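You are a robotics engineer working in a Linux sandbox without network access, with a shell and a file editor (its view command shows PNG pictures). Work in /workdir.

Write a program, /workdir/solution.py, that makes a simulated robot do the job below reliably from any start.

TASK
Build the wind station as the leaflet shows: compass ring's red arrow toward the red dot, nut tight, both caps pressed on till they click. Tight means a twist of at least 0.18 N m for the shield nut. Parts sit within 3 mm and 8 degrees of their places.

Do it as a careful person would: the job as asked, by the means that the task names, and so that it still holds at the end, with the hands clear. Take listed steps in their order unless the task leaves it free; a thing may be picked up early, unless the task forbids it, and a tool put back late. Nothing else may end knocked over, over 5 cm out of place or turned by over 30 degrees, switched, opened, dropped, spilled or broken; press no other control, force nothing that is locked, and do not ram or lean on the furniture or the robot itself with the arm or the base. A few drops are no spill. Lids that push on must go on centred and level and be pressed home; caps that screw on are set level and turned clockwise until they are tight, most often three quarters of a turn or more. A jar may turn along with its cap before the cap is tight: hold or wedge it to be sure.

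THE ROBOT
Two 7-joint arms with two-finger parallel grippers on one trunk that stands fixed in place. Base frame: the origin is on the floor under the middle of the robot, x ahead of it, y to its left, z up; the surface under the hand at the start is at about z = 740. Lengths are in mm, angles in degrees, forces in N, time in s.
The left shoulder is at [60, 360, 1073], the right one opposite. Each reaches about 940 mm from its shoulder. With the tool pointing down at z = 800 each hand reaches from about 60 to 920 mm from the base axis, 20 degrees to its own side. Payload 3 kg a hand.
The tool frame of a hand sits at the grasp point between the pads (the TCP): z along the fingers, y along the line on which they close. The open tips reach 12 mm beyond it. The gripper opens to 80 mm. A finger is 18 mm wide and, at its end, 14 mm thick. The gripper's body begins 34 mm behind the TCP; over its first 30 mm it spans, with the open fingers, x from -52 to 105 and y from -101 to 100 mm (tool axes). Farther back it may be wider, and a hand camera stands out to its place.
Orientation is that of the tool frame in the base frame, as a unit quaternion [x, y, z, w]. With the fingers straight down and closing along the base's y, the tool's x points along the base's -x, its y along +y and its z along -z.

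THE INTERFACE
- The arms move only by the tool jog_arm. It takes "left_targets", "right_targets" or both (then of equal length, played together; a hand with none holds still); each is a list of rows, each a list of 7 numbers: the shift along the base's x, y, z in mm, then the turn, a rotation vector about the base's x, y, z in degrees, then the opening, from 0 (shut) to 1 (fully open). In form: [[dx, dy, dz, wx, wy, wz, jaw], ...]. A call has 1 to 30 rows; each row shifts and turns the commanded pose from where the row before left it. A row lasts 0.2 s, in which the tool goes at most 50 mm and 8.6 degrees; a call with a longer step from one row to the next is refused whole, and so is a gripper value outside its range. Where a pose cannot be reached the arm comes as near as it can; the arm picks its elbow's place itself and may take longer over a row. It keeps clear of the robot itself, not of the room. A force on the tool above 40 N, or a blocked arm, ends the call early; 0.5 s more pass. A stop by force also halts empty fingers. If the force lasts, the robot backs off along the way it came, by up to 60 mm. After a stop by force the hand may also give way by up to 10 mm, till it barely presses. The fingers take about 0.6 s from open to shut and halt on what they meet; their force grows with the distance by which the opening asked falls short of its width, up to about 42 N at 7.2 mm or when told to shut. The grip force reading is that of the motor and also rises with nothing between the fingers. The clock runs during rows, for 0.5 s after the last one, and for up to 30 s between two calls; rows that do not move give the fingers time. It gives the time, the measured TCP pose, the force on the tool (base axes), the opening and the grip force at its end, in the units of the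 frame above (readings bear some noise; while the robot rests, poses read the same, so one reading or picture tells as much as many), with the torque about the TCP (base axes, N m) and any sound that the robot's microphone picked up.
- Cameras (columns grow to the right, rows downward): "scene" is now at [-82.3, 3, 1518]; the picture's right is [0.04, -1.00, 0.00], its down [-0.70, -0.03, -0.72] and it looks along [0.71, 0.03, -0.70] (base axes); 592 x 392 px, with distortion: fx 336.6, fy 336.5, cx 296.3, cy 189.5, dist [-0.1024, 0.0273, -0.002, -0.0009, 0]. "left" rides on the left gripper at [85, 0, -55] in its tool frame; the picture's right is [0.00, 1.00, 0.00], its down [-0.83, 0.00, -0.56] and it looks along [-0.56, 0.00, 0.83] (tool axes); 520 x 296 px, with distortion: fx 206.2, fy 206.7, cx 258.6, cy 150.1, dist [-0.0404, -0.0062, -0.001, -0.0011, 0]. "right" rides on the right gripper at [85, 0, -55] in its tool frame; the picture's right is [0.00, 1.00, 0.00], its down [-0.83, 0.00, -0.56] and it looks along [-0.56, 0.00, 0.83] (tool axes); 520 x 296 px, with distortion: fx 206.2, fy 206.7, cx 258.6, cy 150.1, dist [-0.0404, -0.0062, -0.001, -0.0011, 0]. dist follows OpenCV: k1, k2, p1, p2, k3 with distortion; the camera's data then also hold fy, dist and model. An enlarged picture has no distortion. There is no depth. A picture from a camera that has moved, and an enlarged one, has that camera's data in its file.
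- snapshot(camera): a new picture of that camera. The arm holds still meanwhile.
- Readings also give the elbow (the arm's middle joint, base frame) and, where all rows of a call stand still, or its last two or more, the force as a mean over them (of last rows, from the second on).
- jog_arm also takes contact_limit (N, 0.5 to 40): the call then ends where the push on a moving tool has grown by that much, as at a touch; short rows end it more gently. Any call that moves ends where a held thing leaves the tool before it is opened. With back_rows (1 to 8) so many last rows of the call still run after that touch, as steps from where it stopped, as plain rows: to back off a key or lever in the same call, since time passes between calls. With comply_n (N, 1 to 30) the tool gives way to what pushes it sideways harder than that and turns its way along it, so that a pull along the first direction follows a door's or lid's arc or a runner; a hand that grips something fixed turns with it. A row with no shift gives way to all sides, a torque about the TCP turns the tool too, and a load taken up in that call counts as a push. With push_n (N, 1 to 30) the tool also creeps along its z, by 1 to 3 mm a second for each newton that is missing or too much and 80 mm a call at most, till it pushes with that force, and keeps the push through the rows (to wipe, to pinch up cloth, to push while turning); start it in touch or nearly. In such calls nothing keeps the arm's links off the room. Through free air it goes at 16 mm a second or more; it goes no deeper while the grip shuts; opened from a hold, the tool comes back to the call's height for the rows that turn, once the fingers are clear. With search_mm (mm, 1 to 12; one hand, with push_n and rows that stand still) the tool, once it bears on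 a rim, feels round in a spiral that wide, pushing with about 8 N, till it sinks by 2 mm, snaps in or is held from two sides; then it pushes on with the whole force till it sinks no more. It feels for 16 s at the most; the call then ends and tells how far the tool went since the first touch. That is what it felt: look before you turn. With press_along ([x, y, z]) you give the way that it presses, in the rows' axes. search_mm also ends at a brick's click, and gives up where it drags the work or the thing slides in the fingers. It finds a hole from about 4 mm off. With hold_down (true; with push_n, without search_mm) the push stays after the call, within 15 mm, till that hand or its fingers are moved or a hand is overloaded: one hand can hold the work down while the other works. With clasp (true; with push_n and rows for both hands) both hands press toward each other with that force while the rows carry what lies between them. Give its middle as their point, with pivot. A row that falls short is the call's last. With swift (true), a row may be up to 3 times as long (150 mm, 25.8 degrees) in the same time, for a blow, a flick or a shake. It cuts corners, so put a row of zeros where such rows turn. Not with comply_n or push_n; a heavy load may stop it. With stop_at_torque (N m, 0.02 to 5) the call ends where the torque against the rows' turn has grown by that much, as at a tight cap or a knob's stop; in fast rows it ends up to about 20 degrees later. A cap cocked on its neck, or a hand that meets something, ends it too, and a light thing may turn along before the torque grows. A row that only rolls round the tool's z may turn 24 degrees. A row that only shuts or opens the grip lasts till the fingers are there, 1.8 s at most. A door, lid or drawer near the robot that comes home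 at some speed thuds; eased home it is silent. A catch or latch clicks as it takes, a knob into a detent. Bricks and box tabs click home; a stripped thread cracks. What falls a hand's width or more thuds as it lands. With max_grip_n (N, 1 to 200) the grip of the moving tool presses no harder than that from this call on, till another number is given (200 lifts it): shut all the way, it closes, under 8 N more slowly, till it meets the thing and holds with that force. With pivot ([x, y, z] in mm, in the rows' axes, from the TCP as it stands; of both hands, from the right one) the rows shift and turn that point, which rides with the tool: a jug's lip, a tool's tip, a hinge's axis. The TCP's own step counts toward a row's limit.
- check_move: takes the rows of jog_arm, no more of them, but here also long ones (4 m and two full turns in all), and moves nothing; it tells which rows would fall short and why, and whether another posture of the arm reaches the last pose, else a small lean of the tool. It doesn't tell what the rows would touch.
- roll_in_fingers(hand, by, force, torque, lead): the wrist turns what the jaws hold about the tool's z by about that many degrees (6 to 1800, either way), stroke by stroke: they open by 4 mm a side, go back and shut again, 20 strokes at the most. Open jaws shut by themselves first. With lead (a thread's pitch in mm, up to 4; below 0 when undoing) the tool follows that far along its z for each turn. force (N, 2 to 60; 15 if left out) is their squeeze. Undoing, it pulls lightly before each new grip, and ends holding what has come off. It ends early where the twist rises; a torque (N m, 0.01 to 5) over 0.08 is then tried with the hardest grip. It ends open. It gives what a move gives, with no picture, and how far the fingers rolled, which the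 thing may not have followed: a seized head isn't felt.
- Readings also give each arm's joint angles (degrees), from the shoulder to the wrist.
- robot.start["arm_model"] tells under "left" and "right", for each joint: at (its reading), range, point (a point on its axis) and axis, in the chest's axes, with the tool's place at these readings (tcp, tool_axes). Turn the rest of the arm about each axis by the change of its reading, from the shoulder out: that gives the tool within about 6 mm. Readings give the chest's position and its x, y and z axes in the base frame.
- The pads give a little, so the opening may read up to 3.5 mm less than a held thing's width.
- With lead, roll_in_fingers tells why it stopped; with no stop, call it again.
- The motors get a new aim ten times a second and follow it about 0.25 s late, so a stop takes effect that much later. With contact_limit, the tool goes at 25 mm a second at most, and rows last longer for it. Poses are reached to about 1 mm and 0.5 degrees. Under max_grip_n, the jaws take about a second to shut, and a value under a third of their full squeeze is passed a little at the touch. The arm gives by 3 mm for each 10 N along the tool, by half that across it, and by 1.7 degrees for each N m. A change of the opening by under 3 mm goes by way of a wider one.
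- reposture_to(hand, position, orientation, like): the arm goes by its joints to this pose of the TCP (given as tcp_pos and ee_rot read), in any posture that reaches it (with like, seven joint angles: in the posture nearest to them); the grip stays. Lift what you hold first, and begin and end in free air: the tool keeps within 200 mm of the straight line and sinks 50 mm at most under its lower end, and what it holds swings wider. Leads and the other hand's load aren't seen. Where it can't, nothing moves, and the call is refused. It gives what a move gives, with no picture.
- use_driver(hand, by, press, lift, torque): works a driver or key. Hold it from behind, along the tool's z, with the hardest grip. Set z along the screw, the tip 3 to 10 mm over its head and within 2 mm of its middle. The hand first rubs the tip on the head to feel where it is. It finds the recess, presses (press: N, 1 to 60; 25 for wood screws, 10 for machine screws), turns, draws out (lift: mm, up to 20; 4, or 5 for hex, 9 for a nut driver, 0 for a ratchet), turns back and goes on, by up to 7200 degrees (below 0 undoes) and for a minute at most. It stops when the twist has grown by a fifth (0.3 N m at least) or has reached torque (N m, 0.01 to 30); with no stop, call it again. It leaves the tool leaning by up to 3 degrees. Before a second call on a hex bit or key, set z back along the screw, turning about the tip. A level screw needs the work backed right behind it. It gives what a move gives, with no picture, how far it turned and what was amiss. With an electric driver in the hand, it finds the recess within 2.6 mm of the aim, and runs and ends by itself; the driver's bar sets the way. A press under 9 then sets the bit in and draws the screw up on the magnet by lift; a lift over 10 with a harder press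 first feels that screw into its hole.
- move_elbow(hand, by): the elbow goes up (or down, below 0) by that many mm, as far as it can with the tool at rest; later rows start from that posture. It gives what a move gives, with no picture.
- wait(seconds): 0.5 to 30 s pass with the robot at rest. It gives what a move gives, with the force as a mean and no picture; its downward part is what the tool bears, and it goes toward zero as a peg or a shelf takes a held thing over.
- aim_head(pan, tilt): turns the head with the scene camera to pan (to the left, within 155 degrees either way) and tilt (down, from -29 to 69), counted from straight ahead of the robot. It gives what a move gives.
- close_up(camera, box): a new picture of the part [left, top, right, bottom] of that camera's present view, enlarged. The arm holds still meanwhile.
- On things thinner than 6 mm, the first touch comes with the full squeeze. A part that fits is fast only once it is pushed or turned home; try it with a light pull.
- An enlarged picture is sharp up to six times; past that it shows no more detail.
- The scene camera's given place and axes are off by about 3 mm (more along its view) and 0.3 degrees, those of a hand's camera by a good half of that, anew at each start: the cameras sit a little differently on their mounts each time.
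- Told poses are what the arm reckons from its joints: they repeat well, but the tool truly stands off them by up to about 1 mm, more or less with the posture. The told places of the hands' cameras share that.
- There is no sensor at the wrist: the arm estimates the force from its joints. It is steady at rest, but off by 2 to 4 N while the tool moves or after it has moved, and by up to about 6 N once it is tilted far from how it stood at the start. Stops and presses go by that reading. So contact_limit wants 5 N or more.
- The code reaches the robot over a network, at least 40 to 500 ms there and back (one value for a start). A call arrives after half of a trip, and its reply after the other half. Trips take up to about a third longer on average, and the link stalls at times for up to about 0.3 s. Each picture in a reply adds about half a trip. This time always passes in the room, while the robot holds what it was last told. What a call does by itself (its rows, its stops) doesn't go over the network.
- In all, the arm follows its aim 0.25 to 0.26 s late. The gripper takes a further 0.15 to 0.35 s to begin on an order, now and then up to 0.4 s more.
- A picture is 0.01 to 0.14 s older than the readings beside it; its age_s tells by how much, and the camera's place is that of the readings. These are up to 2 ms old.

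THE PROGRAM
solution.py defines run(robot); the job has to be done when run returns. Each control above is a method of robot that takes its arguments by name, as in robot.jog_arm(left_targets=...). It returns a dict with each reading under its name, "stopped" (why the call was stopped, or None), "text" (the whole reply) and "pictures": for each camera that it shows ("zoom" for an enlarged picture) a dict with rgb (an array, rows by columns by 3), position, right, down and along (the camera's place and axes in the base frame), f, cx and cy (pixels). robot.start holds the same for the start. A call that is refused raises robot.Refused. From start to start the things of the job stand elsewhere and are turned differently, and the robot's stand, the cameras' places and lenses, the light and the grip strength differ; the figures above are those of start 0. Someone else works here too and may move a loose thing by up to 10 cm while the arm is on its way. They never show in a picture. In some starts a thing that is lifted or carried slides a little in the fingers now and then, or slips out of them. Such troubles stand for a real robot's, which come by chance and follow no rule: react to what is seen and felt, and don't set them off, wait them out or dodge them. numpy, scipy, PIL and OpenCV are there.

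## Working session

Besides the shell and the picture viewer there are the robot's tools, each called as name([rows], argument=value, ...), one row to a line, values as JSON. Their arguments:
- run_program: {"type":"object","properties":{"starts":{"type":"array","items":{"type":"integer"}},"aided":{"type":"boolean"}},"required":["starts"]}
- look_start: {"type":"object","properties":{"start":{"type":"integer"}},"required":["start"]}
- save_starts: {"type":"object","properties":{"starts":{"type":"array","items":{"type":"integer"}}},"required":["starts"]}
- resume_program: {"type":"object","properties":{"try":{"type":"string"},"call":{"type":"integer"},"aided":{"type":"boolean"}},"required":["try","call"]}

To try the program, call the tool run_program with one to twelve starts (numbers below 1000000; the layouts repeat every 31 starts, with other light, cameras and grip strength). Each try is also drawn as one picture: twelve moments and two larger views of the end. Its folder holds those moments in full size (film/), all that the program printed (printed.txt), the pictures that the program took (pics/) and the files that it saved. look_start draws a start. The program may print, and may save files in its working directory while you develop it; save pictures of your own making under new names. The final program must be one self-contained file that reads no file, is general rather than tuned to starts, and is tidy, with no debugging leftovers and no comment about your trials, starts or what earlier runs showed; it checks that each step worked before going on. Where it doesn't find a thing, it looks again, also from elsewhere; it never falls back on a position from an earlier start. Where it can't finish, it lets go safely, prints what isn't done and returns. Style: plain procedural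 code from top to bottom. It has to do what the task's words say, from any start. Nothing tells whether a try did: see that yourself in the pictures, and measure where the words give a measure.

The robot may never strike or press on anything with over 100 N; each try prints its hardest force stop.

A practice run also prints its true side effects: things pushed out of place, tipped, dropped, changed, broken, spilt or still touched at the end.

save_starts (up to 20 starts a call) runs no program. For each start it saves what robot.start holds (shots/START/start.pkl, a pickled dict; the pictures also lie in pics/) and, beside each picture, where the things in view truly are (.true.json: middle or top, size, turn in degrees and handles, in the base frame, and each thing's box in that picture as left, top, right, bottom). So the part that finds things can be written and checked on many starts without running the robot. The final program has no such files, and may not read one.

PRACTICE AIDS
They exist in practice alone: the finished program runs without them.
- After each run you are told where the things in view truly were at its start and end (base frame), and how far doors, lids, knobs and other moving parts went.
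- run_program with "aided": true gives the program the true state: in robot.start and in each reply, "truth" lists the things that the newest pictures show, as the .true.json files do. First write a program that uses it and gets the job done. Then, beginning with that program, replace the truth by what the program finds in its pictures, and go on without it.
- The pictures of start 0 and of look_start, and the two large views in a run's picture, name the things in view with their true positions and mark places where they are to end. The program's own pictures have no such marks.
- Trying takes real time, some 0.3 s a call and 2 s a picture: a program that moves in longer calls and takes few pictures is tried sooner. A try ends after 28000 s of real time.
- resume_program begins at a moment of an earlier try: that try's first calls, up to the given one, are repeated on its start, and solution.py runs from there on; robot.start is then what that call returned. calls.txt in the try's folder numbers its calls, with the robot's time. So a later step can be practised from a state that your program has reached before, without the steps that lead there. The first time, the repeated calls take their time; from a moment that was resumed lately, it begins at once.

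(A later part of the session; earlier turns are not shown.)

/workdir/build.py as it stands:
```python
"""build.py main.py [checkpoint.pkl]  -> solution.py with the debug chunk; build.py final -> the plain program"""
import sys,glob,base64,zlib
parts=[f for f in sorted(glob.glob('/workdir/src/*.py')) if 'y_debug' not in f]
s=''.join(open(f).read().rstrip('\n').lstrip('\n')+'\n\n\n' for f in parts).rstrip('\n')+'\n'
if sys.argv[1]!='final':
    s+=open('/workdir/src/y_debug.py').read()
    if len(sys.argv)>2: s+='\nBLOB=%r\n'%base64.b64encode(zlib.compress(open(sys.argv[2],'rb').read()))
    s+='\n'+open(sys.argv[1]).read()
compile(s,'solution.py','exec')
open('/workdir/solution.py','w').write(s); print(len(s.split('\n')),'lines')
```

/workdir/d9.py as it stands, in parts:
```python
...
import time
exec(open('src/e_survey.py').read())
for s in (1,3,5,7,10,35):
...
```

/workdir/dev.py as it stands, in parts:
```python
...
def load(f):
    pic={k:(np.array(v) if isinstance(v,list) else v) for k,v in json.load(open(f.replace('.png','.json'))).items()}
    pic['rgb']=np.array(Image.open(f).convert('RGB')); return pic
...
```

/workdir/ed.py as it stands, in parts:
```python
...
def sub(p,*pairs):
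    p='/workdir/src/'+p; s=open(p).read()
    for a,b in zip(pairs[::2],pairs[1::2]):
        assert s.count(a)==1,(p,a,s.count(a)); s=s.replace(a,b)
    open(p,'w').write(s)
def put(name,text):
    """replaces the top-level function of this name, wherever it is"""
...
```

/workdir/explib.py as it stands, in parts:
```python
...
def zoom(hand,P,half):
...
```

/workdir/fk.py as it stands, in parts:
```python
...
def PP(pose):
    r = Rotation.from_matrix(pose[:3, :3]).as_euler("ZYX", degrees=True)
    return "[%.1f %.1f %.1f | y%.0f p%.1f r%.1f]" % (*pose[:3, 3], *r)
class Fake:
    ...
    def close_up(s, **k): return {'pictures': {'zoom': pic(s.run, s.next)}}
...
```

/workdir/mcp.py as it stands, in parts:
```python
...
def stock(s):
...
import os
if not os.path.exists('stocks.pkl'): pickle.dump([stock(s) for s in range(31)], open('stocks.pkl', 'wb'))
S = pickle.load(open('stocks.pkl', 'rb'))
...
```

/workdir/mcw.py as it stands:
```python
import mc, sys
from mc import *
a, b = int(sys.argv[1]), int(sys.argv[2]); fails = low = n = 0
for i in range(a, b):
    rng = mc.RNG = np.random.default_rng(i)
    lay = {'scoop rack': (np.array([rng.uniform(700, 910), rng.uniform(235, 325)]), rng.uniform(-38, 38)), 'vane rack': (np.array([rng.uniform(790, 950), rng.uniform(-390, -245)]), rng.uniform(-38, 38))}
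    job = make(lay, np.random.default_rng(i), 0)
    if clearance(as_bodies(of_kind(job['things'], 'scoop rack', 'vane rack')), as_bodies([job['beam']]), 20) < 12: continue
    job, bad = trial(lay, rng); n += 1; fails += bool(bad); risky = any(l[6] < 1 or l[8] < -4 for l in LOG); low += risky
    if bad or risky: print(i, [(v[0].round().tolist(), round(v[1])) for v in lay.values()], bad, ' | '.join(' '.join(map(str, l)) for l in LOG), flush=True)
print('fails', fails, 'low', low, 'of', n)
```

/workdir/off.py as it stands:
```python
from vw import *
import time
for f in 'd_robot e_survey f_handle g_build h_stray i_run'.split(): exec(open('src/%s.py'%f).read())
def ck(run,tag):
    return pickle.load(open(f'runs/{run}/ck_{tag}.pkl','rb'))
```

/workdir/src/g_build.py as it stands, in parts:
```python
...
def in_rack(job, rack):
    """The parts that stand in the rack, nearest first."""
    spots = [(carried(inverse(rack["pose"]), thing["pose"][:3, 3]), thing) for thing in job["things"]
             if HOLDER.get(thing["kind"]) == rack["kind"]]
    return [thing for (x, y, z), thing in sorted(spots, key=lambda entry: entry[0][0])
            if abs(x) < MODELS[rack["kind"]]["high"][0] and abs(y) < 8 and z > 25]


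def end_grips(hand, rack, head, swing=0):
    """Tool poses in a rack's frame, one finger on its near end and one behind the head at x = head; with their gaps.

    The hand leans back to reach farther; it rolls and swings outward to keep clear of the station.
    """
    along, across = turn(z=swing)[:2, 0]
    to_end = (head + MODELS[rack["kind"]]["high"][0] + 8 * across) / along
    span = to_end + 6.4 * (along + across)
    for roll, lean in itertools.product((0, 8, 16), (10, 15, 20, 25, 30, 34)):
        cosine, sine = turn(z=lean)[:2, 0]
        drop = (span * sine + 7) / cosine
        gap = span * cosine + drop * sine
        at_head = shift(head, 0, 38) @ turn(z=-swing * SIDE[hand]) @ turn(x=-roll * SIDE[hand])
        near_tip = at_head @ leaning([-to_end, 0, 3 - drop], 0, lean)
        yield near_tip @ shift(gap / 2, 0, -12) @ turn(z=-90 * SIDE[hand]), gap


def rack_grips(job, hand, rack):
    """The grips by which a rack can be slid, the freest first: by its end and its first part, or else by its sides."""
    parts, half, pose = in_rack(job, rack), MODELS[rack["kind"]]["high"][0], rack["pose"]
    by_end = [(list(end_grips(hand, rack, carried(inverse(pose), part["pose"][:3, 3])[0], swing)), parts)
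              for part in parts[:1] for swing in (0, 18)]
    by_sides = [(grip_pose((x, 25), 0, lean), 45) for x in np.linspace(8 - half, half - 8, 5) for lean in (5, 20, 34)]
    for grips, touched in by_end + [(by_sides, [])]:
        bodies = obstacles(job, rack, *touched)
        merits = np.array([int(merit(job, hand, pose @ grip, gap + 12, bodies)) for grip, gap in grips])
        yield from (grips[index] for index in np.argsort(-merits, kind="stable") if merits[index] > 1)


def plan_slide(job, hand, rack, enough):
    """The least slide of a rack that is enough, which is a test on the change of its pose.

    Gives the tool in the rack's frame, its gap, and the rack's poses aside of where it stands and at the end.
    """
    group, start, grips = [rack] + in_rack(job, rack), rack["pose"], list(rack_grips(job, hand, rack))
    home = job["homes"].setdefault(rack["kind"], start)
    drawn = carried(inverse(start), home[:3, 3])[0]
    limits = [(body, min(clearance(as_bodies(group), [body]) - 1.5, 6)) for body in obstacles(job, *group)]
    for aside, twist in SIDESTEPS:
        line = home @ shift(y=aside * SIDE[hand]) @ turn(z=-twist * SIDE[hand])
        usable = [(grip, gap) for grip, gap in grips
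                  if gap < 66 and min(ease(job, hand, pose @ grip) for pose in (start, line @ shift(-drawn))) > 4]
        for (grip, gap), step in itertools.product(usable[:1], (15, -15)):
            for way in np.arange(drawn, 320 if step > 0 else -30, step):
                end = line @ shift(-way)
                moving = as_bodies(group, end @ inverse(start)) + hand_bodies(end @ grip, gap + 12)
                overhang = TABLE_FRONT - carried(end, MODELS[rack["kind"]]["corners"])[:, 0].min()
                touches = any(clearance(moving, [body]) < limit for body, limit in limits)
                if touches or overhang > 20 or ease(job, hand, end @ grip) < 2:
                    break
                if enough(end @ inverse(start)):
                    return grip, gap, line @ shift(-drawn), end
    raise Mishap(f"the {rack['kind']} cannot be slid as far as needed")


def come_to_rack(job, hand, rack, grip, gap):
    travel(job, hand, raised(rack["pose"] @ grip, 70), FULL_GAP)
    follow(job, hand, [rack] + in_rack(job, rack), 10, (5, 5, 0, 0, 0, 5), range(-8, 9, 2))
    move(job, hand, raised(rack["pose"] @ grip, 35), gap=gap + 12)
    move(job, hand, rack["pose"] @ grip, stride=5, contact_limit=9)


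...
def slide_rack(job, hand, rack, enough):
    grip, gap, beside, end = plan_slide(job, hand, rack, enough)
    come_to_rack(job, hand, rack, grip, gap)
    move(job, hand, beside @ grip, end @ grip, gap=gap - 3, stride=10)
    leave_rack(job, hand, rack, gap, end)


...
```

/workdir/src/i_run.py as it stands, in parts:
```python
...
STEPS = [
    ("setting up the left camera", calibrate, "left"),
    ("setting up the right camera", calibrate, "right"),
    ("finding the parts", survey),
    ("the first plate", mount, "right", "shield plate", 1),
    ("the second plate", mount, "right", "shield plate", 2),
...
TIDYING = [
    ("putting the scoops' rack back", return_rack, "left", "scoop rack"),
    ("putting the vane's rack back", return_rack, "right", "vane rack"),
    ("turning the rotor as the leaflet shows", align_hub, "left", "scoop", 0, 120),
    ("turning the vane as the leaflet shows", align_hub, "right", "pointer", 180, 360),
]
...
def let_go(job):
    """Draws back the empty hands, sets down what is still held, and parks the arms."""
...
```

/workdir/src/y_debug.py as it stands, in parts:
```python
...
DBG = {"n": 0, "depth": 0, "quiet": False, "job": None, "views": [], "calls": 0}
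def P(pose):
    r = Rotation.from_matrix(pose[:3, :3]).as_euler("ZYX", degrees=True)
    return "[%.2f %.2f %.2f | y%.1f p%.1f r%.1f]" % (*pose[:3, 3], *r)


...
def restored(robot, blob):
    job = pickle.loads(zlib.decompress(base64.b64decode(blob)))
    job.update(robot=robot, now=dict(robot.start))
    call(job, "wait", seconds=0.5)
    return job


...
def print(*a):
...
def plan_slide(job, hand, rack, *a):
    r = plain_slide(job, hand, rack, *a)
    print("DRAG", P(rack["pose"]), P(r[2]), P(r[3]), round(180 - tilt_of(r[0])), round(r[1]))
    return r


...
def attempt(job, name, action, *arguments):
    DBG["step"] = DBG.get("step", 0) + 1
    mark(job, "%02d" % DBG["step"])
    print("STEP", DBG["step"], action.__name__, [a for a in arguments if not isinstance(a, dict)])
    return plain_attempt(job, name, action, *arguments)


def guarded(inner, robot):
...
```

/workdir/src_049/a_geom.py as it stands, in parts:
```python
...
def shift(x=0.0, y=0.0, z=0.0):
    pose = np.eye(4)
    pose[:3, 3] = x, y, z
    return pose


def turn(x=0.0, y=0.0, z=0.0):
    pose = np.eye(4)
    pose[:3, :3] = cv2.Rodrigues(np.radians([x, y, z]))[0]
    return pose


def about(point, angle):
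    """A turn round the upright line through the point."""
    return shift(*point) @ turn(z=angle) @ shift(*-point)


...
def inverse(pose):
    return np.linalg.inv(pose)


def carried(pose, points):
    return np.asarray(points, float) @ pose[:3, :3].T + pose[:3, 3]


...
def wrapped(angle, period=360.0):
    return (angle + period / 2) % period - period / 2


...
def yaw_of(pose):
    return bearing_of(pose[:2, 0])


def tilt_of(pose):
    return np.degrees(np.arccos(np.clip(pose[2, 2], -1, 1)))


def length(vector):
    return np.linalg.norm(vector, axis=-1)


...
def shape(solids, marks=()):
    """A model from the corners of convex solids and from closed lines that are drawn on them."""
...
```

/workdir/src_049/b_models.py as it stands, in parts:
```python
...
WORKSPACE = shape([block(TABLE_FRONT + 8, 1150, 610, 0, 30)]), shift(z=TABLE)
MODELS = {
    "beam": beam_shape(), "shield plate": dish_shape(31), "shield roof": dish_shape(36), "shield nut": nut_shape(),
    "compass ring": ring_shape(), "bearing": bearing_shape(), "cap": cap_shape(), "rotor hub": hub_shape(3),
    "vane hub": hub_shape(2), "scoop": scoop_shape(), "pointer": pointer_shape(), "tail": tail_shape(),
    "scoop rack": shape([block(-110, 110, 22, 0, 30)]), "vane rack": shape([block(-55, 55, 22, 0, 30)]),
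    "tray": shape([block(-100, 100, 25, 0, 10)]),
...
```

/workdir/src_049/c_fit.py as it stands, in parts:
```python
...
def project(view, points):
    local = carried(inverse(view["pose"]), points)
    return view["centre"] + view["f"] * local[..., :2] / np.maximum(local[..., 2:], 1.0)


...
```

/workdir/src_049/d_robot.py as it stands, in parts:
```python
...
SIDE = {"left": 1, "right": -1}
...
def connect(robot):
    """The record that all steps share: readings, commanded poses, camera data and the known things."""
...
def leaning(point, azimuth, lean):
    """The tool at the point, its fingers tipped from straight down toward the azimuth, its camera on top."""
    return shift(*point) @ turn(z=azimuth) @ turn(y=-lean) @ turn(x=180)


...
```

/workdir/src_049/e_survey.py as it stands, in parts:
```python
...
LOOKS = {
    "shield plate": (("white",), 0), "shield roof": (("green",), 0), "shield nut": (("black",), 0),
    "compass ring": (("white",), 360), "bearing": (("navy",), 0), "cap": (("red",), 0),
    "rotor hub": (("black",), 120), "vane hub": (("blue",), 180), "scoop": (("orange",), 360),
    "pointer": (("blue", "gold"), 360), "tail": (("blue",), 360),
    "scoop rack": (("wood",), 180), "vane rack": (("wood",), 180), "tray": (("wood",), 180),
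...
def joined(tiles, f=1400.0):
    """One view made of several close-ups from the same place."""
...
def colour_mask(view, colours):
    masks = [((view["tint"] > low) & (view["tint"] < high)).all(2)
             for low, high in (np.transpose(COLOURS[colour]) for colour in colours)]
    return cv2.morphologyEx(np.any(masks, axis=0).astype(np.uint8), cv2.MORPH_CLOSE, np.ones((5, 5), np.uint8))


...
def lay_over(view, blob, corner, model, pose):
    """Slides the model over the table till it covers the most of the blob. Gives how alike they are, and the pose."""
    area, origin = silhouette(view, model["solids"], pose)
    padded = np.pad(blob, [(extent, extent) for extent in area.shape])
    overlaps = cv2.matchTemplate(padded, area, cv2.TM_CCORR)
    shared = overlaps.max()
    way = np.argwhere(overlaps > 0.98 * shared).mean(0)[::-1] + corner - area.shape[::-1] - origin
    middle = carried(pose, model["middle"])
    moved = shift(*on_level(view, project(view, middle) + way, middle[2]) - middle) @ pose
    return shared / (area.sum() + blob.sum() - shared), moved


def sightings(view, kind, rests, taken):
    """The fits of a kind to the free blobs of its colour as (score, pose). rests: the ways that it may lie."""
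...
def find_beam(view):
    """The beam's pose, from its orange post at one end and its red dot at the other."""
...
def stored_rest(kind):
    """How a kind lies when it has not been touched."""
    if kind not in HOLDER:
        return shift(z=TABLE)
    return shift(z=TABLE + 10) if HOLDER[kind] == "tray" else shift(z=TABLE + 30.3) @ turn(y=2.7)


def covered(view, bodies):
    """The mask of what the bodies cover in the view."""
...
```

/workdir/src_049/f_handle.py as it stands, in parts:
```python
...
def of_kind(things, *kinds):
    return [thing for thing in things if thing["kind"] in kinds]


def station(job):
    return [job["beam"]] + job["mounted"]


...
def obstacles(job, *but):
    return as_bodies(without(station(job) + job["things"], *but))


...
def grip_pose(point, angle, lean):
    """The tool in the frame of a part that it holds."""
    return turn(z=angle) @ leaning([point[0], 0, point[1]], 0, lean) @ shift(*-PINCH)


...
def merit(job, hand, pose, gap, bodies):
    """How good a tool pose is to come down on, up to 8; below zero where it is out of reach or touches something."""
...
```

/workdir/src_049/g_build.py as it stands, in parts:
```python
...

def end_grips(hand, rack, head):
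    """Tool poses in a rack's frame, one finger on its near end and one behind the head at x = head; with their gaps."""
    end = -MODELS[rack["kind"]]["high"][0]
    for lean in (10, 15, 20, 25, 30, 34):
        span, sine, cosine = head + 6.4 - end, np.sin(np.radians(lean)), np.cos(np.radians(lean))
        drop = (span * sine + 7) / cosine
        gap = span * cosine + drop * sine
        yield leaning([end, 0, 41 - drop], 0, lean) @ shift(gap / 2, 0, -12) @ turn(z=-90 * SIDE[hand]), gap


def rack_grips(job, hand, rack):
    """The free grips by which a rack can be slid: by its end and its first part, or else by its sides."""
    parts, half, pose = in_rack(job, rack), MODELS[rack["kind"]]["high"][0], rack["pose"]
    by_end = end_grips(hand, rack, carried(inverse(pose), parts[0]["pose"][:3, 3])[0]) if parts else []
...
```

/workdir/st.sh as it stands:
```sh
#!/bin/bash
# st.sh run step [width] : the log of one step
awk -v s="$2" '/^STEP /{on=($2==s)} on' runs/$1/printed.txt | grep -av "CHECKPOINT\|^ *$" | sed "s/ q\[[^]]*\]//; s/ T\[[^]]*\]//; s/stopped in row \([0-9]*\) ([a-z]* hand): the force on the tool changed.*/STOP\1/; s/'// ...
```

```bash
cd /workdir && python3 - <<'E'
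from ed import *
sub('g_build.py','''    along, across = turn(z=swing)[:2, 0]
    to_end = (head + MODELS[rack["kind"]]["high"][0] + 8 * across) / along
    span = to_end + 6.4 * (along + across)
''','''    along, aside = turn(z=swing)[:2, 0]
    to_end = (head + MODELS[rack["kind"]]["high"][0] + 8 * aside) / along
    span = to_end + 6.4 * (along + aside)
''')
import pickle
S=pickle.load(open('stocks.pkl','rb')); print([t['kind'] for t in S[12]])
E
python3 build.py final && python3 lint.py; grep -a STOCK runs/049_start13001/printed.txt runs/036_start43/printed.txt | cut -c1-70; ./st.sh 053_start155000 20 130 | head -24; python3 callno.py 053_start155000 20
cat > e6.py <<'E'

real_end_grips = end_grips
def end_grips(hand, rack, head, swing=0):
    return real_end_grips(hand, rack, head, 18 if DBG["step"] == 20 else swing)
def resumed(robot):
    job = restored(robot, BLOB)
    DBG["step"] = 19
    for step in (STEPS + TIDYING)[19:23]:
        attempt(job, *step)
    let_go(job)
    print("RACKS", [(P(job["homes"][r["kind"]]), P(r["pose"])) for r in of_kind(job["things"], "vane rack")])
def run(robot):
    guarded(resumed, robot)
E
python3 build.py e6.py runs/053_start155000/ck_20.pkl
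```

```text
['tray', 'scoop rack', 'vane rack', 'vane hub', 'rotor hub', 'shield plate', 'shield plate', 'shield plate', 'cap', 'shield roof', 'compass ring', 'cap', 'scoop', 'shield nut', 'tail', 'pointer', 'bearing', 'bearing']
2004 lines
unused globals: ['run']
runs/049_start13001/printed.txt:   STOCK 6 2 [('tray', [639.0, -1.0], 
runs/049_start13001/printed.txt:   STOCK 7 1 [('vane rack', [796.0, -3
runs/049_start13001/printed.txt:   STOCK 8 17 [('vane hub', [618.0, -3
runs/036_start43/printed.txt:   STOCK 6 2 [('tray', [634.0, 0.0], 0.0)
runs/036_start43/printed.txt:   STOCK 7 1 [('vane rack', [796.0, -357.
runs/036_start43/printed.txt:   STOCK 8 17 [('vane hub', [615.0, -304.
runs/036_start43/printed.txt:   STOCK 164 2 [('tray', [630.0, -0.0], 0
runs/036_start43/printed.txt:   STOCK 165 1 [('vane rack', [792.0, -35
runs/036_start43/printed.txt:   STOCK 166 0 []
STEP 20 mount [right,tail]
DRAG [942.70 -266.39 740.00 | y-15.9 p0.0 r0.0] [939.42 -277.93 740.00 | y-9.9 p0.0 r0.0] [791.64 -252.23 740.00 | y-9.9 p0.0 r0.0
777.7 l [479.3,499.8,980.4] F[0.8,0.0,-1.6] w80.1 g0  
781.2 r [902.0,-254.9,848.8] F[-0.8,-1.5,-1.6] w79.9 g0  
FIT 137 vane rack 0.84 [942.52 -265.48 740.00 | y-15.9 p0.0 r0.0] d=[-0.2,0.9,0.0,0.0,0.0,-0.0] none
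783.6 r [901.9,-254.0,814.1] F[0.2,1.3,-0.1] w48.8 g0  
786.0 r [902.0,-254.0,779.2] F[-0.9,-1.5,-0.4] w48.8 g0 {cl9} 
791.0 r [750.4,-245.1,779.7] F[1.5,-0.4,4.3] w35.2 g5  
793.4 r [750.2,-245.1,848.8] F[0.3,-1.2,-2.8] w49.3 g0  
FIT 138 vane rack 0.85 [792.56 -253.15 740.00 | y-10.5 p0.0 r0.0] d=[0.9,-0.9,0.0,0.0,0.0,-0.7] none
796.2 r [822.0,-259.0,835.9] F[-0.5,-0.4,-0.6] w80.1 g0  
FIT 139 tail 0.77 [821.54 -258.95 770.32 | y-101.3 p2.7 r0.0] d=[-1.4,0.2,0.0,0.0,-0.0,-2.1] none
PLAN right tail [821.54 -258.99 786.04 | y-101.3 p-15.0 r-180.0] w 12.8 grip [-0.71 0.00 15.71 | y0.0 p-17.7 r180.0]
800.0 r [821.3,-258.8,785.3] F[1.1,0.5,0.7] w27.3 g0 {cl9} 
801.0 r [821.5,-258.8,785.5] F[0.5,0.9,1.2] w12.1 g36  
802.6 r [821.3,-258.8,811.6] F[1.5,-0.6,-1.2] w12.1 g35  
806.8 r [840.7,-199.7,887.9] F[-1.0,-1.5,0.1] w12.1 g36  
FIT 140 vane hub 0.73 [827.91 -171.14 813.43 | y-165.5 p0.0 r0.0] d=[-0.1,-1.2,0.0,0.0,0.0,-0.2] none
808.9 r [851.3,-164.7,872.2] F[-0.4,-1.5,-1.1] w12.1 g35  
FIT 141 tail 0.75 [-3.51 0.09 14.32 | y-0.4 p-17.1 r179.8] d=[0.2,0.1,-0.4,-0.1,0.4,-0.4] none
FIT 142 tail 0.80 [-3.08 0.06 13.87 | y-0.4 p-16.5 r179.9] d=[0.7,0.1,-0.8,-0.0,1.0,-0.4] none
FIT 143 tail 0.80 [-3.68 -0.11 14.12 | y-0.3 p-17.4 r180.0] d=[0.1,-0.1,-0.6,0.1,0.1,-0.2] none
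GOAL [851.77 -164.94 846.05 | y14.1 p-17.1 r-179.7]
810.7 r [851.8,-164.5,861.3] F[0.0,-1.3,1.2] w12.1 g36 {cl9} 
773.5 ['400 773.5 s wait\n']
2234 lines
```

resume_program(try="053_start155000", call=400)

```text
start 155000: the program ran to its end; ended at 932 s after 80 calls; force stops 0; side effects: none; picture: runs/054_start155000/film.png
truly, at the start (base frame, mm): spindle bearing middle [636.0, 63.0, 753.0], turned -98.0 degrees; spindle bearing middle [629.0, 14.0, 753.0], turned -98.0 degrees; rotor hub middle [624.0, 155.0, 752.0], turned -76.0 degrees; wind scoop middle [709.0, 313.0, 775.0], turned 102.0 degrees; wind scoop middle [782.0, 328.0, 775.0], turned 102.0 degrees; wind scoop middle [855.0, 344.0, 775.0], turned 102.0 degrees; compass ring middle [627.0, -185.0, 745.0], turned -45.0 degrees; vane hub middle [658.0, -304.0, 752.0], turned -79.0 degrees; vane tail middle [962.0, -305.0, 785.0], turned -106.0 degrees; vane pointer middle [907.0, -277.0, 768.0], turned -106.0 degrees; shield plate middle [717.0, 106.0, 751.0], turned -82.0 degrees; shield plate middle [731.0, -36.0, 751.0], turned -78.0 degrees; shield plate middle [730.0, -131.0, 751.0], turned -103.0 degrees; shield roof middle [824.0, -305.0, 751.0], turned -104.0 degrees; spindle cap middle [621.0, -35.0, 758.0], turned -98.0 degrees; spindle cap middle [614.0, -85.0, 758.0], turned -98.0 degrees
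truly, at the end (base frame, mm): spindle bearing middle [829.0, 100.0, 809.0], turned -85.0 degrees; spindle bearing middle [827.0, -169.0, 809.0], turned -142.0 degrees; rotor hub middle [827.0, 105.0, 825.0], turned 114.0 degrees; wind scoop middle [884.0, 88.0, 836.0], turned -6.0 degrees; wind scoop middle [812.0, 155.0, 836.0], turned 114.0 degrees; wind scoop middle [790.0, 58.0, 836.0], turned -126.0 degrees; compass ring middle [828.0, -170.0, 783.0], turned 90.0 degrees; vane hub middle [827.0, -169.0, 825.0], turned -178.0 degrees; vane tail middle [769.0, -172.0, 846.0], turned -178.0 degrees; vane pointer middle [874.0, -167.0, 829.0], turned 2.0 degrees; shield plate middle [828.0, -34.0, 812.0], turned -96.0 degrees; shield plate middle [828.0, -34.0, 794.0], turned -79.0 degrees; shield plate middle [828.0, -35.0, 776.0], turned -103.0 degrees; shield roof middle [828.0, -34.0, 830.0], turned -93.0 degrees; spindle cap middle [829.0, 100.0, 846.0], turned -84.0 degrees; spindle cap middle [828.0, -170.0, 846.0], turned -38.0 degrees
, -11, -10, 146, -2, 45, -127] {'max_grip_n': 200} 
  928.2 r jog [899.2, -239.5, 930.0] F[-1.5, -1.4, -1.2] T[0.12, -0.25, 0.09] w69.1 g0 q[-4, 56, 19, 64, -23, 39, -77] {'max_grip_n': 200} 
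  931.3 r jog [479.9, -499.6, 979.6] F[0.8, -0.3, -2.0] T[0.19, 0.24, 0.11] w69.1 g0 q[-44, -12, 25, 145, 7, 45, -134]  
RACKS [('[942.70 -266.39 740.00 | y-15.9 p0.0 r0.0]', '[939.89 -234.79 740.00 | y6.4 p0.0 r0.0]')]
  932.4 r wai [479.6, -499.8, 979.9] F[0.5, -0.5, -0.6] T[0.16, 0.04, -0.02] w69.1 g0 q[-44, -12, 25, 145, 7, 45, -134] {'seconds': 0.5} 
CHECKPOINT end clock 932.4












































































































































































































































































































































































































































































































































































































































































































































































































































































































































































































































































































































































































































































































































































































































































































































































































































































































































































































































































































































































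 TROUBLES None step 23
```

```bash
cd /workdir; cat runs/035_start12/printed.txt; head -45 runs/035_start12/calls.txt | awk '{printf "%s ", $4}'; cat > d64.py <<'E'
from fk import *
run='035_start12'; R=Fake(run,12); job=connect(R); tiles=[]
ns = [int(f.split('/')[-1][:3]) for f in sorted(glob.glob(f'runs/{run}/pics/*zoom.json')) if json.load(open(f))['position'][2] > 1400]
print(ns)
for n in ns[:6]:
    R.next=n; tiles.append(close_up(job,'scene',[[700,0,740]],140))
view=joined(tiles); beam,s=find_beam(view); print(PP(beam),s)
known=[(MODELS['beam'],beam)]
taken=covered(view, known) | 1 - covered(view, [WORKSPACE])
for sc,p in sightings(view,'scoop',[stored_rest('scoop')],taken): print(round(sc,2),PP(p))
m=colour_mask(view,['orange'])&(1-taken)
im=view['rgb'].clip(0,255).astype(np.uint8); u,v=project(view,np.array([[880,270,775.]]))[0].astype(int)
a=im[v-110:v+110,u-170:u+170]; b=np.dstack([m[v-110:v+110,u-170:u+170]*255]*3).astype(np.uint8)
Image.fromarray(np.hstack([a,b])).resize((1360,440)).save('/tmp/m.png')
E
python3 d64.py
```

```text
Trouble with the second plate: the shield plate is not where it was
The wind station is built.
jog_arm close_up jog_arm close_up jog_arm reposture_to jog_arm reposture_to close_up close_up close_up close_up close_up close_up jog_arm close_up jog_arm close_up jog_arm jog_arm close_up jog_arm close_up jog_arm close_up jog_arm close_up jog_arm close_up jog_arm close_up jog_arm jog_arm close_up jog_arm jog_arm jog_arm jog_arm close_up jog_arm close_up jog_arm jog_arm jog_arm jog_arm [13, 14, 15, 16, 17, 18, 65, 66, 67, 68, 69, 70]
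[839.3 -24.1 740.0 | y-90 p0.0 r0.0] 0.5481112728275026
0.17 [961.5 288.4 770.3 | y143 p2.7 r0.0]
0.67 [846.2 212.6 770.3 | y123 p2.7 r0.0]
0.11 [578.7 -11.5 770.3 | y-1 p2.7 r0.0]
0.09 [570.3 -54.7 770.3 | y-8 p2.7 r-0.0]
```

View /tmp/m.png

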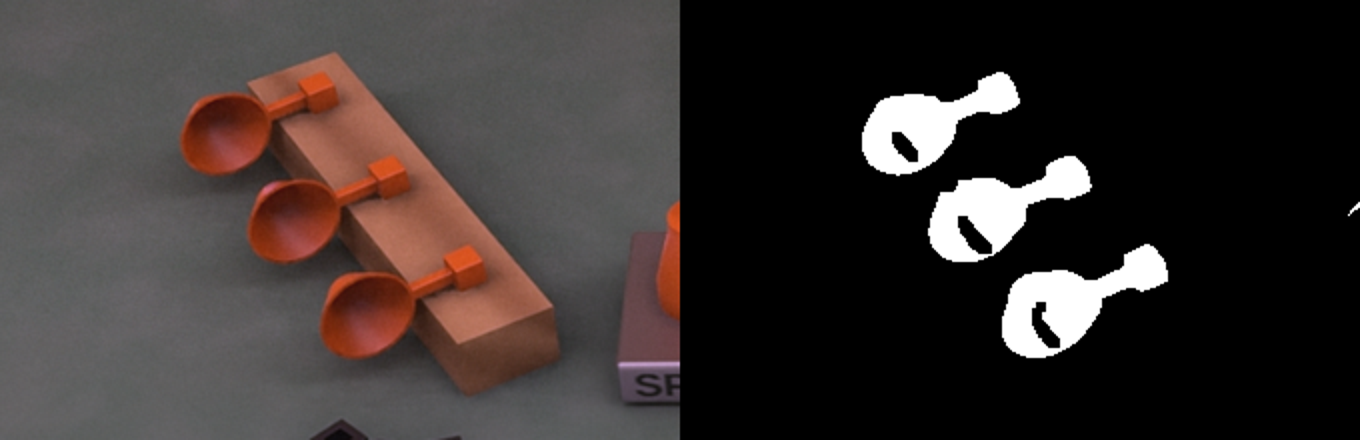

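```bash
cd /workdir && ./st.sh 054_start155000 20 140 | head -11; grep -a "DRAG" runs/054_start155000/printed.txt; python3 - <<'E'
from ed import *
sub('e_survey.py','''    way = np.argwhere(overlaps > 0.98 * shared).mean(0)[::-1] + corner - area.shape[::-1] - origin
''','''    peak = cv2.connectedComponentsWithStats((overlaps > 0.98 * shared).astype(np.uint8))[3][1]
    way = peak + corner - area.shape[::-1] - origin
''')
sub('g_build.py','''    to_end = (head + MODELS[rack["kind"]]["high"][0] + 8 * aside) / along
    span = to_end + 6.4 * (along + aside)
''','''    to_end = (head + MODELS[rack["kind"]]["high"][0] + 14 * aside) / along
    span = to_end + 6.4 * along + 12 * aside
''')
E
grep -n "lay_over" src/*.py; python3 build.py e6.py runs/053_start155000/ck_20.pkl
```

```text
STEP 20 mount [right,tail]
DRAG [942.70 -266.39 740.00 | y-15.9 p0.0 r0.0] [939.42 -277.93 740.00 | y-9.9 p0.0 r0.0] [791.64 -252.23 740.00 | y-9.9 p0.0 r0.0] 20 43
779.7 l [479.7,499.9,980.6] F[-0.5,0.5,0.1] w80.1 g0  
783.1 r [900.3,-258.5,847.7] F[1.0,-2.2,0.1] w79.9 g0  
FIT 1 vane rack 0.91 [942.14 -265.55 740.00 | y-15.9 p0.0 r0.0] d=[-0.6,0.8,0.0,0.0,0.0,-0.1] none
785.2 r [899.8,-257.9,812.5] F[0.5,-0.9,0.1] w54.8 g0  
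787.6 r [899.9,-257.5,778.4] F[-0.5,1.0,1.4] w54.8 g0 {cl9} 
792.6 r [748.6,-249.4,777.7] F[0.9,-0.7,2.2] w39.8 g0  
795.0 r [748.9,-249.3,848.1] F[0.6,-1.5,0.1] w54.8 g0  
FIT 2 vane rack 0.76 [792.60 -251.20 740.00 | y6.4 p0.0 r0.0] d=[1.0,1.0,0.0,0.0,0.0,16.2] none
797.2 r [823.4,-248.7,834.5] F[0.4,-0.5,-0.9] w79.9 g0  
DRAG [942.70 -266.39 740.00 | y-15.9 p0.0 r0.0] [939.42 -277.93 740.00 | y-9.9 p0.0 r0.0] [791.64 -252.23 740.00 | y-9.9 p0.0 r0.0] 20 43
src/e_survey.py:85:def lay_over(view, blob, corner, model, pose):
src/e_survey.py:114:            laid = [lay_over(view, blob, (left, top), model, place @ turn(z=yaw) @ shift(*-middle[:2]) @ rest)
2235 lines
```

resume_program(try="053_start155000", call=400)

```text
start 155000: the program ran to its end; ended at 1169 s after 215 calls; force stops 0; side effects: none; picture: runs/055_start155000/film.png
truly, at the start (base frame, mm): spindle bearing middle [636.0, 63.0, 753.0], turned -98.0 degrees; spindle bearing middle [629.0, 14.0, 753.0], turned -98.0 degrees; rotor hub middle [624.0, 155.0, 752.0], turned -76.0 degrees; wind scoop middle [709.0, 313.0, 775.0], turned 102.0 degrees; wind scoop middle [782.0, 328.0, 775.0], turned 102.0 degrees; wind scoop middle [855.0, 344.0, 775.0], turned 102.0 degrees; compass ring middle [627.0, -185.0, 745.0], turned -45.0 degrees; vane hub middle [658.0, -304.0, 752.0], turned -79.0 degrees; vane tail middle [962.0, -305.0, 785.0], turned -106.0 degrees; vane pointer middle [907.0, -277.0, 768.0], turned -106.0 degrees; shield plate middle [717.0, 106.0, 751.0], turned -82.0 degrees; shield plate middle [731.0, -36.0, 751.0], turned -78.0 degrees; shield plate middle [730.0, -131.0, 751.0], turned -103.0 degrees; shield roof middle [824.0, -305.0, 751.0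], turned -104.0 degrees; spindle cap middle [621.0, -35.0, 758.0], turned -98.0 degrees; spindle cap middle [614.0, -85.0, 758.0], turned -98.0 degrees
truly, at the end (base frame, mm): spindle bearing middle [829.0, 100.0, 809.0], turned -85.0 degrees; spindle bearing middle [828.0, -170.0, 809.0], turned -144.0 degrees; rotor hub middle [827.0, 105.0, 825.0], turned 114.0 degrees; wind scoop middle [884.0, 88.0, 836.0], turned -6.0 degrees; wind scoop middle [812.0, 155.0, 836.0], turned 114.0 degrees; wind scoop middle [790.0, 58.0, 836.0], turned -126.0 degrees; compass ring middle [828.0, -170.0, 783.0], turned 90.0 degrees; vane hub middle [828.0, -170.0, 825.0], turned 14.0 degrees; vane tail middle [973.0, -275.0, 785.0], turned -89.0 degrees; vane pointer middle [873.0, -159.0, 828.0], turned 14.0 degrees; shield plate middle [828.0, -34.0, 812.0], turned -96.0 degrees; shield plate middle [828.0, -34.0, 794.0], turned -79.0 degrees; shield plate middle [828.0, -35.0, 776.0], turned -103.0 degrees; shield roof middle [828.0, -34.0, 830.0], turned -93.0 degrees; spindle cap middle [829.0, 100.0, 846.0], turned -84.0 degrees; spindle cap middle [828.0, -170.0, 846.0], turned -38.0 degrees
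740.00 | y-15.9 p0.0 r0.0]', '[943.11 -241.94 740.00 | y1.1 p0.0 r0.0]')]
 1169.0 r wai [479.9, -499.9, 980.0] F[3.2, -0.9, 0.0] T[0.26, 0.32, 0.22] w69.1 g0 q[-4, -11, -15, 145, -3, 45, -126] {'seconds': 0.5} 
CHECKPOINT end clock 1169.0












































































































































































































































































































































































































































































































































































































































































































































































































































































































































































































































































































































































































































































































































































































































































































































































































































































































































































































































































































































































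 TROUBLES [(20, 'the vane rack is not where it was'), (20, 'the vane rack is not where it was'), (20, 'the vane rack is not where it was'), (20, 'the vane rack is not where it was'), (20, 'the vane rack is not where it was'), (20, 'the vane rack is not where it was'), (20, 'the vane rack is not where it was'), (21, 'the pointer is not where it was')] step 23
```

```bash
cd /workdir && ./st.sh 055_start155000 20 170 | grep -av "^[0-9.]* [lr] \(wai\|rep\)" | head -48
```

```text
STEP 20 mount [right,tail]
DRAG [942.70 -266.39 740.00 | y-15.9 p0.0 r0.0] [939.42 -277.93 740.00 | y-9.9 p0.0 r0.0] [791.64 -252.23 740.00 | y-9.9 p0.0 r0.0] 20 47
779.6 l [479.8,499.4,980.3] F[0.2,-0.3,0.6] w80.1 g0  
783.2 r [900.5,-258.2,847.0] F[0.2,-0.5,-0.5] w79.9 g0  
FIT 1 vane rack 0.89 [942.31 -265.41 740.00 | y-15.9 p0.0 r0.0] d=[-0.4,1.0,0.0,0.0,0.0,-0.0] none
785.3 r [899.7,-258.0,812.5] F[-0.1,-0.5,0.3] w58.7 g0  
787.5 r [900.1,-257.3,777.3] F[0.2,0.8,0.7] w58.7 g0 {cl9} 
792.5 r [748.8,-249.1,777.7] F[1.8,-1.0,1.8] w43.8 g0  
794.8 r [748.4,-249.1,847.0] F[-0.3,-1.1,0.1] w58.7 g0  
FIT 2 vane rack 0.72 [794.45 -248.80 740.00 | y5.9 p0.0 r0.0] d=[2.8,3.4,0.0,0.0,0.0,15.7] none
DRAG [794.45 -248.80 740.00 | y5.9 p0.0 r0.0] [799.29 -238.11 740.00 | y-15.9 p0.0 r0.0] [712.72 -213.50 740.00 | y-15.9 p0.0 r0.0] 10 43
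797.4 r [753.5,-256.9,852.3] F[-0.1,-0.4,-0.1] w79.9 g0  
FIT 3 vane rack 0.89 [794.35 -248.83 740.00 | y5.8 p0.0 r0.0] d=[-0.1,-0.0,0.0,0.0,0.0,-0.1] none
799.4 r [753.9,-256.6,817.0] F[-0.7,-1.1,1.9] w55.9 g0  
801.7 r [753.7,-256.5,781.7] F[-0.2,-0.5,0.9] w55.9 g0 {cl9} 
805.9 r [672.3,-205.4,782.2] F[0.4,-1.7,-0.7] w40.7 g0  
808.3 r [671.8,-205.3,852.1] F[0.4,0.4,0.3] w55.9 g0  
FIT 4 vane rack 0.15 [709.57 -203.67 740.00 | y-1.6 p0.0 r0.0] d=[-3.2,9.8,0.0,0.0,0.0,14.2] none
Trouble with the tail: the vane rack is not where it was
812.1 r [671.6,-205.1,929.5] F[0.2,-0.4,1.0] w69.7 g0 {max_grip_n: 200} 
814.5 r [479.8,-500.5,979.8] F[0.4,1.1,-2.2] w69.7 g0  
819.8 l [759.9,100.7,909.6] F[-0.2,1.0,-0.4] w80.1 g0  
FIT 5 rotor hub 0.63 [829.06 100.14 813.43 | y113.5 p0.0 r0.0] d=[-0.1,-0.2,0.0,0.0,0.0,0.1] none
826.4 l [479.6,500.7,980.1] F[0.9,-0.5,0.9] w80.1 g0  
830.4 r [757.6,-169.6,910.2] F[-1.2,-1.7,1.0] w79.9 g0  
FIT 6 vane hub 0.83 [827.78 -170.61 813.43 | y14.7 p0.0 r0.0] d=[-0.1,-0.1,0.0,0.0,0.0,-0.1] none
STOCK 7 2 [(tray,[624.0,-11.0],0.0),(scoop rack,[748.0,288.0],0.0)]
STOCK 8 1 [(vane rack,[797.0,-248.0],0.0)]
STOCK 9 2 [(tail,[827.0,-247.0],0.0),(pointer,[768.0,-251.0],0.0)]
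DRAG [797.06 -247.89 740.00 | y3.7 p0.0 r0.0] [800.76 -238.52 740.00 | y-15.9 p0.0 r0.0] [714.19 -213.92 740.00 | y-15.9 p0.0 r0.0] 10 43
839.0 r [756.6,-254.8,852.3] F[-0.3,1.4,-0.5] w79.9 g0  
FIT 10 vane rack 0.89 [796.60 -246.59 740.00 | y3.7 p0.0 r0.0] d=[-0.5,1.3,0.0,0.0,0.0,-0.0] none
841.1 r [755.8,-253.7,817.0] F[-0.4,-0.2,1.0] w54.8 g0  
843.5 r [755.8,-254.0,782.3] F[0.5,-0.4,1.3] w54.8 g0 {cl9} 
847.6 r [673.4,-207.1,782.0] F[0.7,-1.0,0.1] w39.8 g0  
850.0 r [673.5,-206.2,851.9] F[-1.5,0.3,-1.8] w54.8 g0  
FIT 11 vane rack 0.17 [725.65 -201.99 740.00 | y-1.0 p0.0 r0.0] d=[11.5,11.9,0.0,0.0,0.0,14.9] none
Trouble with the tail: the vane rack is not where it was
854.0 r [673.8,-206.7,929.9] F[0.7,-1.2,-2.4] w68.9 g0 {max_grip_n: 200} 
856.5 r [479.5,-500.2,980.7] F[1.2,1.0,-1.7] w68.9 g0  
861.6 l [758.7,99.5,909.8] F[1.5,0.9,-0.2] w80.1 g0  
FIT 12 rotor hub 0.65 [829.29 100.04 813.43 | y-6.4 p0.0 r0.0] d=[-0.2,-0.2,0.0,0.0,0.0,0.1] none
868.2 l [480.2,499.7,979.8] F[0.9,-2.5,-0.3] w80.1 g0  
872.2 r [758.0,-170.6,910.1] F[-1.5,-2.5,-0.7] w79.9 g0  
FIT 13 vane hub 0.82 [827.62 -170.04 813.43 | y14.8 p0.0 r0.0] d=[-0.1,-0.2,0.0,0.0,0.0,-0.0] none
STOCK 14 2 [(tray,[624.0,-11.0],0.0),(scoop rack,[748.0,288.0],0.0)]
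STOCK 15 1 [(vane rack,[799.0,-247.0],0.0)]
STOCK 16 2 [(tail,[829.0,-246.0],0.0),(pointer,[769.0,-248.0],0.0)]
```

```bash
cd /workdir && python3 - <<'E'
from ed import *
put('end_grips','''def end_grips(hand, rack, head):
    """Tool poses in a rack's frame, one finger on its near end and one behind the head at x = head; with their gaps.

    The hand leans back to reach farther, and rolls outward to keep clear of the station.
    """
    end = -MODELS[rack["kind"]]["high"][0]
    for roll, lean in itertools.product((0, 8, 16), (10, 15, 20, 25, 30, 34)):
        span, sine, cosine = head + 6.4 - end, np.sin(np.radians(lean)), np.cos(np.radians(lean))
        drop = (span * sine + 7) / cosine
        gap = span * cosine + drop * sine
        near_tip = shift(z=38) @ turn(x=-roll * SIDE[hand]) @ leaning([end, 0, 3 - drop], 0, lean)
        yield near_tip @ shift(gap / 2, 0, -12) @ turn(z=-90 * SIDE[hand]), gap
''')
put('rack_grips','''def rack_grips(job, hand, rack):
    """The grips by which a rack can be slid, the freest first: by its end and its first part, or else by its sides.

    The hand may come down swung away from the station; the rack then turns into the grip as the fingers shut.
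    """
    parts, half, pose, choices = in_rack(job, rack), MODELS[rack["kind"]]["high"][0], rack["pose"], []
    for part, swing in itertools.product(parts[:1], (0, 18)):
        head = carried(inverse(pose), part["pose"][:3, 3])
        choices.append((list(end_grips(hand, rack, head[0])), about(head, -swing * SIDE[hand]), parts))
    by_sides = [(grip_pose((x, 25), 0, lean), 45) for x in np.linspace(8 - half, half - 8, 5) for lean in (5, 20, 34)]
    for grips, swung, touched in choices + [(by_sides, np.eye(4), [])]:
        bodies = obstacles(job, rack, *touched)
        merits = np.array([int(merit(job, hand, pose @ swung @ grip, gap + 12, bodies)) for grip, gap in grips])
        yield from ((swung, *grips[index]) for index in np.argsort(-merits, kind="stable") if merits[index] > 1)
''')
sub('g_build.py','''    Gives the tool in the rack's frame, its gap, and the rack's poses aside of where it stands and at the end.
''','''    Gives the hand's swing, its grip and gap, and the rack's poses aside of where it stands and at the end.
''','''        usable = [(grip, gap) for grip, gap in grips
''','''        usable = [(swung, grip, gap) for swung, grip, gap in grips
''','''        for (grip, gap), step in''','''        for (swung, grip, gap), step in''','''return grip, gap, line @ shift(-drawn), end''','''return swung, grip, gap, line @ shift(-drawn), end''',
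'''    grip, gap, beside, end = plan_slide(job, hand, rack, enough)
    come_to_rack(job, hand, rack, grip, gap)
''','''    swung, grip, gap, beside, end = plan_slide(job, hand, rack, enough)
    come_to_rack(job, hand, rack, swung @ grip, gap)
''')
sub('y_debug.py','P(r[2]), P(r[3]), round(180 - tilt_of(r[0])), round(r[1]))','P(r[3]), P(r[4]), round(180 - tilt_of(r[1])), round(r[2]), "swing", round(yaw_of(r[0])))')
s=open('mc.py').read()
s=s.replace("    grip, gap, beside, end = plan_slide(job, hand, rack, enough)\n","    swung, grip, gap, beside, end = plan_slide(job, hand, rack, enough); grip = swung @ grip\n")
open('mc.py','w').write(s)
s=open('e6.py').read()
s='''
real_rack_grips = rack_grips
def rack_grips(job, hand, rack):
    force = "vane rack" not in job["homes"]
    return [g for g in real_rack_grips(job, hand, rack) if not force or abs(yaw_of(g[0])) > 5]
'''+s[s.index('def resumed'):]
open('e6.py','w').write(s)
E
sed -i 's/if bad or risky: print/if bad or risky or b - a == 1: print/' mcw.py; for i in 103 165 222 237 433 496; do python3 mcw.py $i $((i+1)) | head -1 | sed 's/s end 10 0 [0-9]* room 10 ease [0-9]*//g; s/s back 10 0 [-0-9/]* room 10 ease [0-9]*//; s/\.0//g'| cut -c1-250; done; python3 build.py final && python3 lint.py; python3 build.py e6.py runs/053_start155000/ck_20.pkl
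```

```text
103 [([766, 255], -24), ([928, -266], -30)] [] v end 17 12 142 room 10 ease 10 | v end 19 16 170 room 10 ease 139 | v back 15 0 35/10 room 10 ease 17
165 [([797, 287], 21), ([941, -265], -29)] []  | v end 21 13 142 room 10 ease 10 | v end 13 8 185 room 10 ease 124 |  | v back 20 0 39/9 room 10 ease 18
222 [([779, 298], 17), ([929, -260], -32)] []  | v end 22 19 147 room 10 ease 15 | v end 10 0 116 room 10 ease 129 |  | v back 20 0 37/17 room 10 ease 19
237 [([800, 243], -22), ([916, -270], -32)] []  | v end 15 5 127 room 10 ease 14 | v end 13 8 155 room 9 ease 136 |  | v back 10 0 22/12 room 10 ease 11
433 [([778, 289], -19), ([918, -273], -36)] [] v end 17 12 142 room 10 ease 19 | v end 19 16 115 room 8 ease 143 | v back 15 0 25/19 room 10 ease 18
496 [([894, 264], -15), ([948, -272], -32)] []  | v end 25 21 147 room 10 ease 8 |  | v back 25 0 25/21 room 10 ease 18
2006 lines
unused globals: ['run']
2237 lines
```

resume_program(try="053_start155000", call=400)

```text
start 155000: the program ran to its end; ended at 943 s after 87 calls; force stops 0; side effects: none; picture: runs/056_start155000/film.png
truly, at the start (base frame, mm): spindle bearing middle [636.0, 63.0, 753.0], turned -98.0 degrees; spindle bearing middle [629.0, 14.0, 753.0], turned -98.0 degrees; rotor hub middle [624.0, 155.0, 752.0], turned -76.0 degrees; wind scoop middle [709.0, 313.0, 775.0], turned 102.0 degrees; wind scoop middle [782.0, 328.0, 775.0], turned 102.0 degrees; wind scoop middle [855.0, 344.0, 775.0], turned 102.0 degrees; compass ring middle [627.0, -185.0, 745.0], turned -45.0 degrees; vane hub middle [658.0, -304.0, 752.0], turned -79.0 degrees; vane tail middle [962.0, -305.0, 785.0], turned -106.0 degrees; vane pointer middle [907.0, -277.0, 768.0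], turned -106.0 degrees; shield plate middle [717.0, 106.0, 751.0], turned -82.0 degrees; shield plate middle [731.0, -36.0, 751.0], turned -78.0 degrees; shield plate middle [730.0, -131.0, 751.0], turned -103.0 degrees; shield roof middle [824.0, -305.0, 751.0], turned -104.0 degrees; spindle cap middle [621.0, -35.0, 758.0], turned -98.0 degrees; spindle cap middle [614.0, -85.0, 758.0], turned -98.0 degrees
truly, at the end (base frame, mm): spindle bearing middle [829.0, 100.0, 809.0], turned -85.0 degrees; spindle bearing middle [827.0, -170.0, 809.0], turned -143.0 degrees; rotor hub middle [827.0, 105.0, 825.0], turned 114.0 degrees; wind scoop middle [884.0, 88.0, 836.0], turned -6.0 degrees; wind scoop middle [812.0, 155.0, 836.0], turned 114.0 degrees; wind scoop middle [790.0, 58.0, 836.0], turned -126.0 degrees; compass ring middle [828.0, -170.0, 783.0], turned 90.0 degrees; vane hub middle [827.0, -170.0, 825.0], turned -178.0 degrees; vane tail middle [769.0, -171.0, 846.0], turned -178.0 degrees; vane pointer middle [874.0, -169.0, 829.0], turned 2.0 degrees; shield plate middle [828.0, -34.0, 812.0], turned -96.0 degrees; shield plate middle [828.0, -34.0, 794.0], turned -79.0 degrees; shield plate middle [828.0, -35.0, 776.0], turned -103.0 degrees; shield roof middle [828.0, -34.0, 830.0], turned -93.0 degrees; spindle cap middle [829.0, 100.0, 846.0], turned -84.0 degrees; spindle cap middle [828.0, -170.0, 846.0], turned -38.0 degrees
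 941.7 r rep [480.1, -499.8, 979.3] F[1.9, 1.3, 1.5] T[-0.1, 0.21, 0.08] w69.1 g0 q[-18, -10, -1, 145, 0, 45, -128] {'hand': 'right', 'position': [480.0, -500.0, 980.0], 'like': [0, 10, 0, 125, 0, 50, -120], 'orientation': [0.8191520442889919, -0.573576436351046, -3.5121427342182706e-17, 5.015859645267624e-17]} 
RACKS [('[942.70 -266.39 740.00 | y-15.9 p0.0 r0.0]', '[940.56 -278.79 740.00 | y-9.9 p0.0 r0.0]')]
  942.8 r wai [479.9, -499.7, 979.5] F[1.7, 0.9, 0.2] T[-0.03, 0.17, 0.07] w69.1 g0 q[-18, -10, -1, 145, 0, 45, -128] {'seconds': 0.5} 
CHECKPOINT end clock 942.8































































































































































































































































































































































































































































































































































































































































































































































































































































































































































































































































































































































































































































































































































































































































































































































































































































































































































































































































































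












































































 TROUBLES None step 23
```

```bash
cd /workdir && cat > d65.py <<'E'
from mcp import *
for s in eval(sys.argv[1]):
    new = stock(s); worst = 0; turnd = 0
    for t in new:
        o = min(of_kind(S[s], t['kind']), key=lambda o: length((o['pose'] - t['pose'])[:2, 3]))
        worst = max(worst, length((o['pose'] - t['pose'])[:2, 3]))
        if LOOKS[t['kind']][1]: turnd = max(turnd, abs(wrapped(yaw_of(o['pose']) - yaw_of(t['pose']), LOOKS[t['kind']][1])))
    print(f'{s}:{len(new)} {worst:.1f}mm {turnd:.1f}deg;', end=' ', flush=True)
E
(OMP_NUM_THREADS=1 timeout 520 python3 d65.py "range(0,16)" > /tmp/a.txt &  OMP_NUM_THREADS=1 timeout 520 python3 d65.py "range(16,31)" > /tmp/b.txt; wait); cat /tmp/a.txt /tmp/b.txt
```

```text
0:20 0.0mm 0.0deg; 1:20 0.0mm 0.0deg; 2:20 0.0mm 0.0deg; 3:20 0.0mm 0.0deg; 4:20 0.0mm 0.0deg; 5:20 0.0mm 0.0deg; 6:20 0.0mm 0.0deg; 7:20 0.0mm 0.0deg; 8:20 0.0mm 0.0deg; 9:20 0.0mm 0.0deg; 10:20 0.0mm 0.0deg; 11:20 0.0mm 0.0deg; 12:20 152.6mm 0.9deg; 13:20 0.0mm 0.0deg; 14:20 0.0mm 0.0deg; 15:20 0.0mm 0.0deg; 16:20 0.0mm 0.0deg; 17:20 0.0mm 0.0deg; 18:20 0.0mm 0.0deg; 19:20 0.0mm 0.0deg; 20:20 0.0mm 0.0deg; 21:20 0.0mm 0.0deg; 22:20 0.0mm 0.0deg; 23:20 0.0mm 0.0deg; 24:20 0.0mm 0.0deg; 25:20 0.0mm 0.0deg; 26:20 0.0mm 0.0deg; 27:20 0.0mm 0.0deg; 28:20 0.0mm 0.0deg; 29:20 0.0mm 0.0deg; 30:20 0.0mm 0.0deg; 
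```

```bash
cd /workdir && (OMP_NUM_THREADS=1 timeout 200 python3 mc.py 4 "list(range(31))" > /tmp/a.txt & (OMP_NUM_THREADS=1 timeout 100 python3 mcw.py 1000 1100; OMP_NUM_THREADS=1 timeout 100 python3 mc.py 30 "[0]") > /tmp/b.txt; wait); grep -h "fails\|cannot\|stray" /tmp/a.txt /tmp/b.txt; python3 build.py final && python3 lint.py && cp solution.py solution_057.py && cp -r src src_057; awk 'length>120' solution.py | wc -l; python3 -c "
print([31*(7000+97*i)+l for i,l in enumerate((0,12,13,2,5,7,17,21,23,26,29,1))])"
```

```text
fails 0 of 124
fails 0 low 1 of 97
fails 0 of 30
2006 lines
unused globals: ['run']
0
[217000, 220019, 223027, 226023, 229033, 232042, 235059, 238070, 241079, 244089, 247099, 250078]
```

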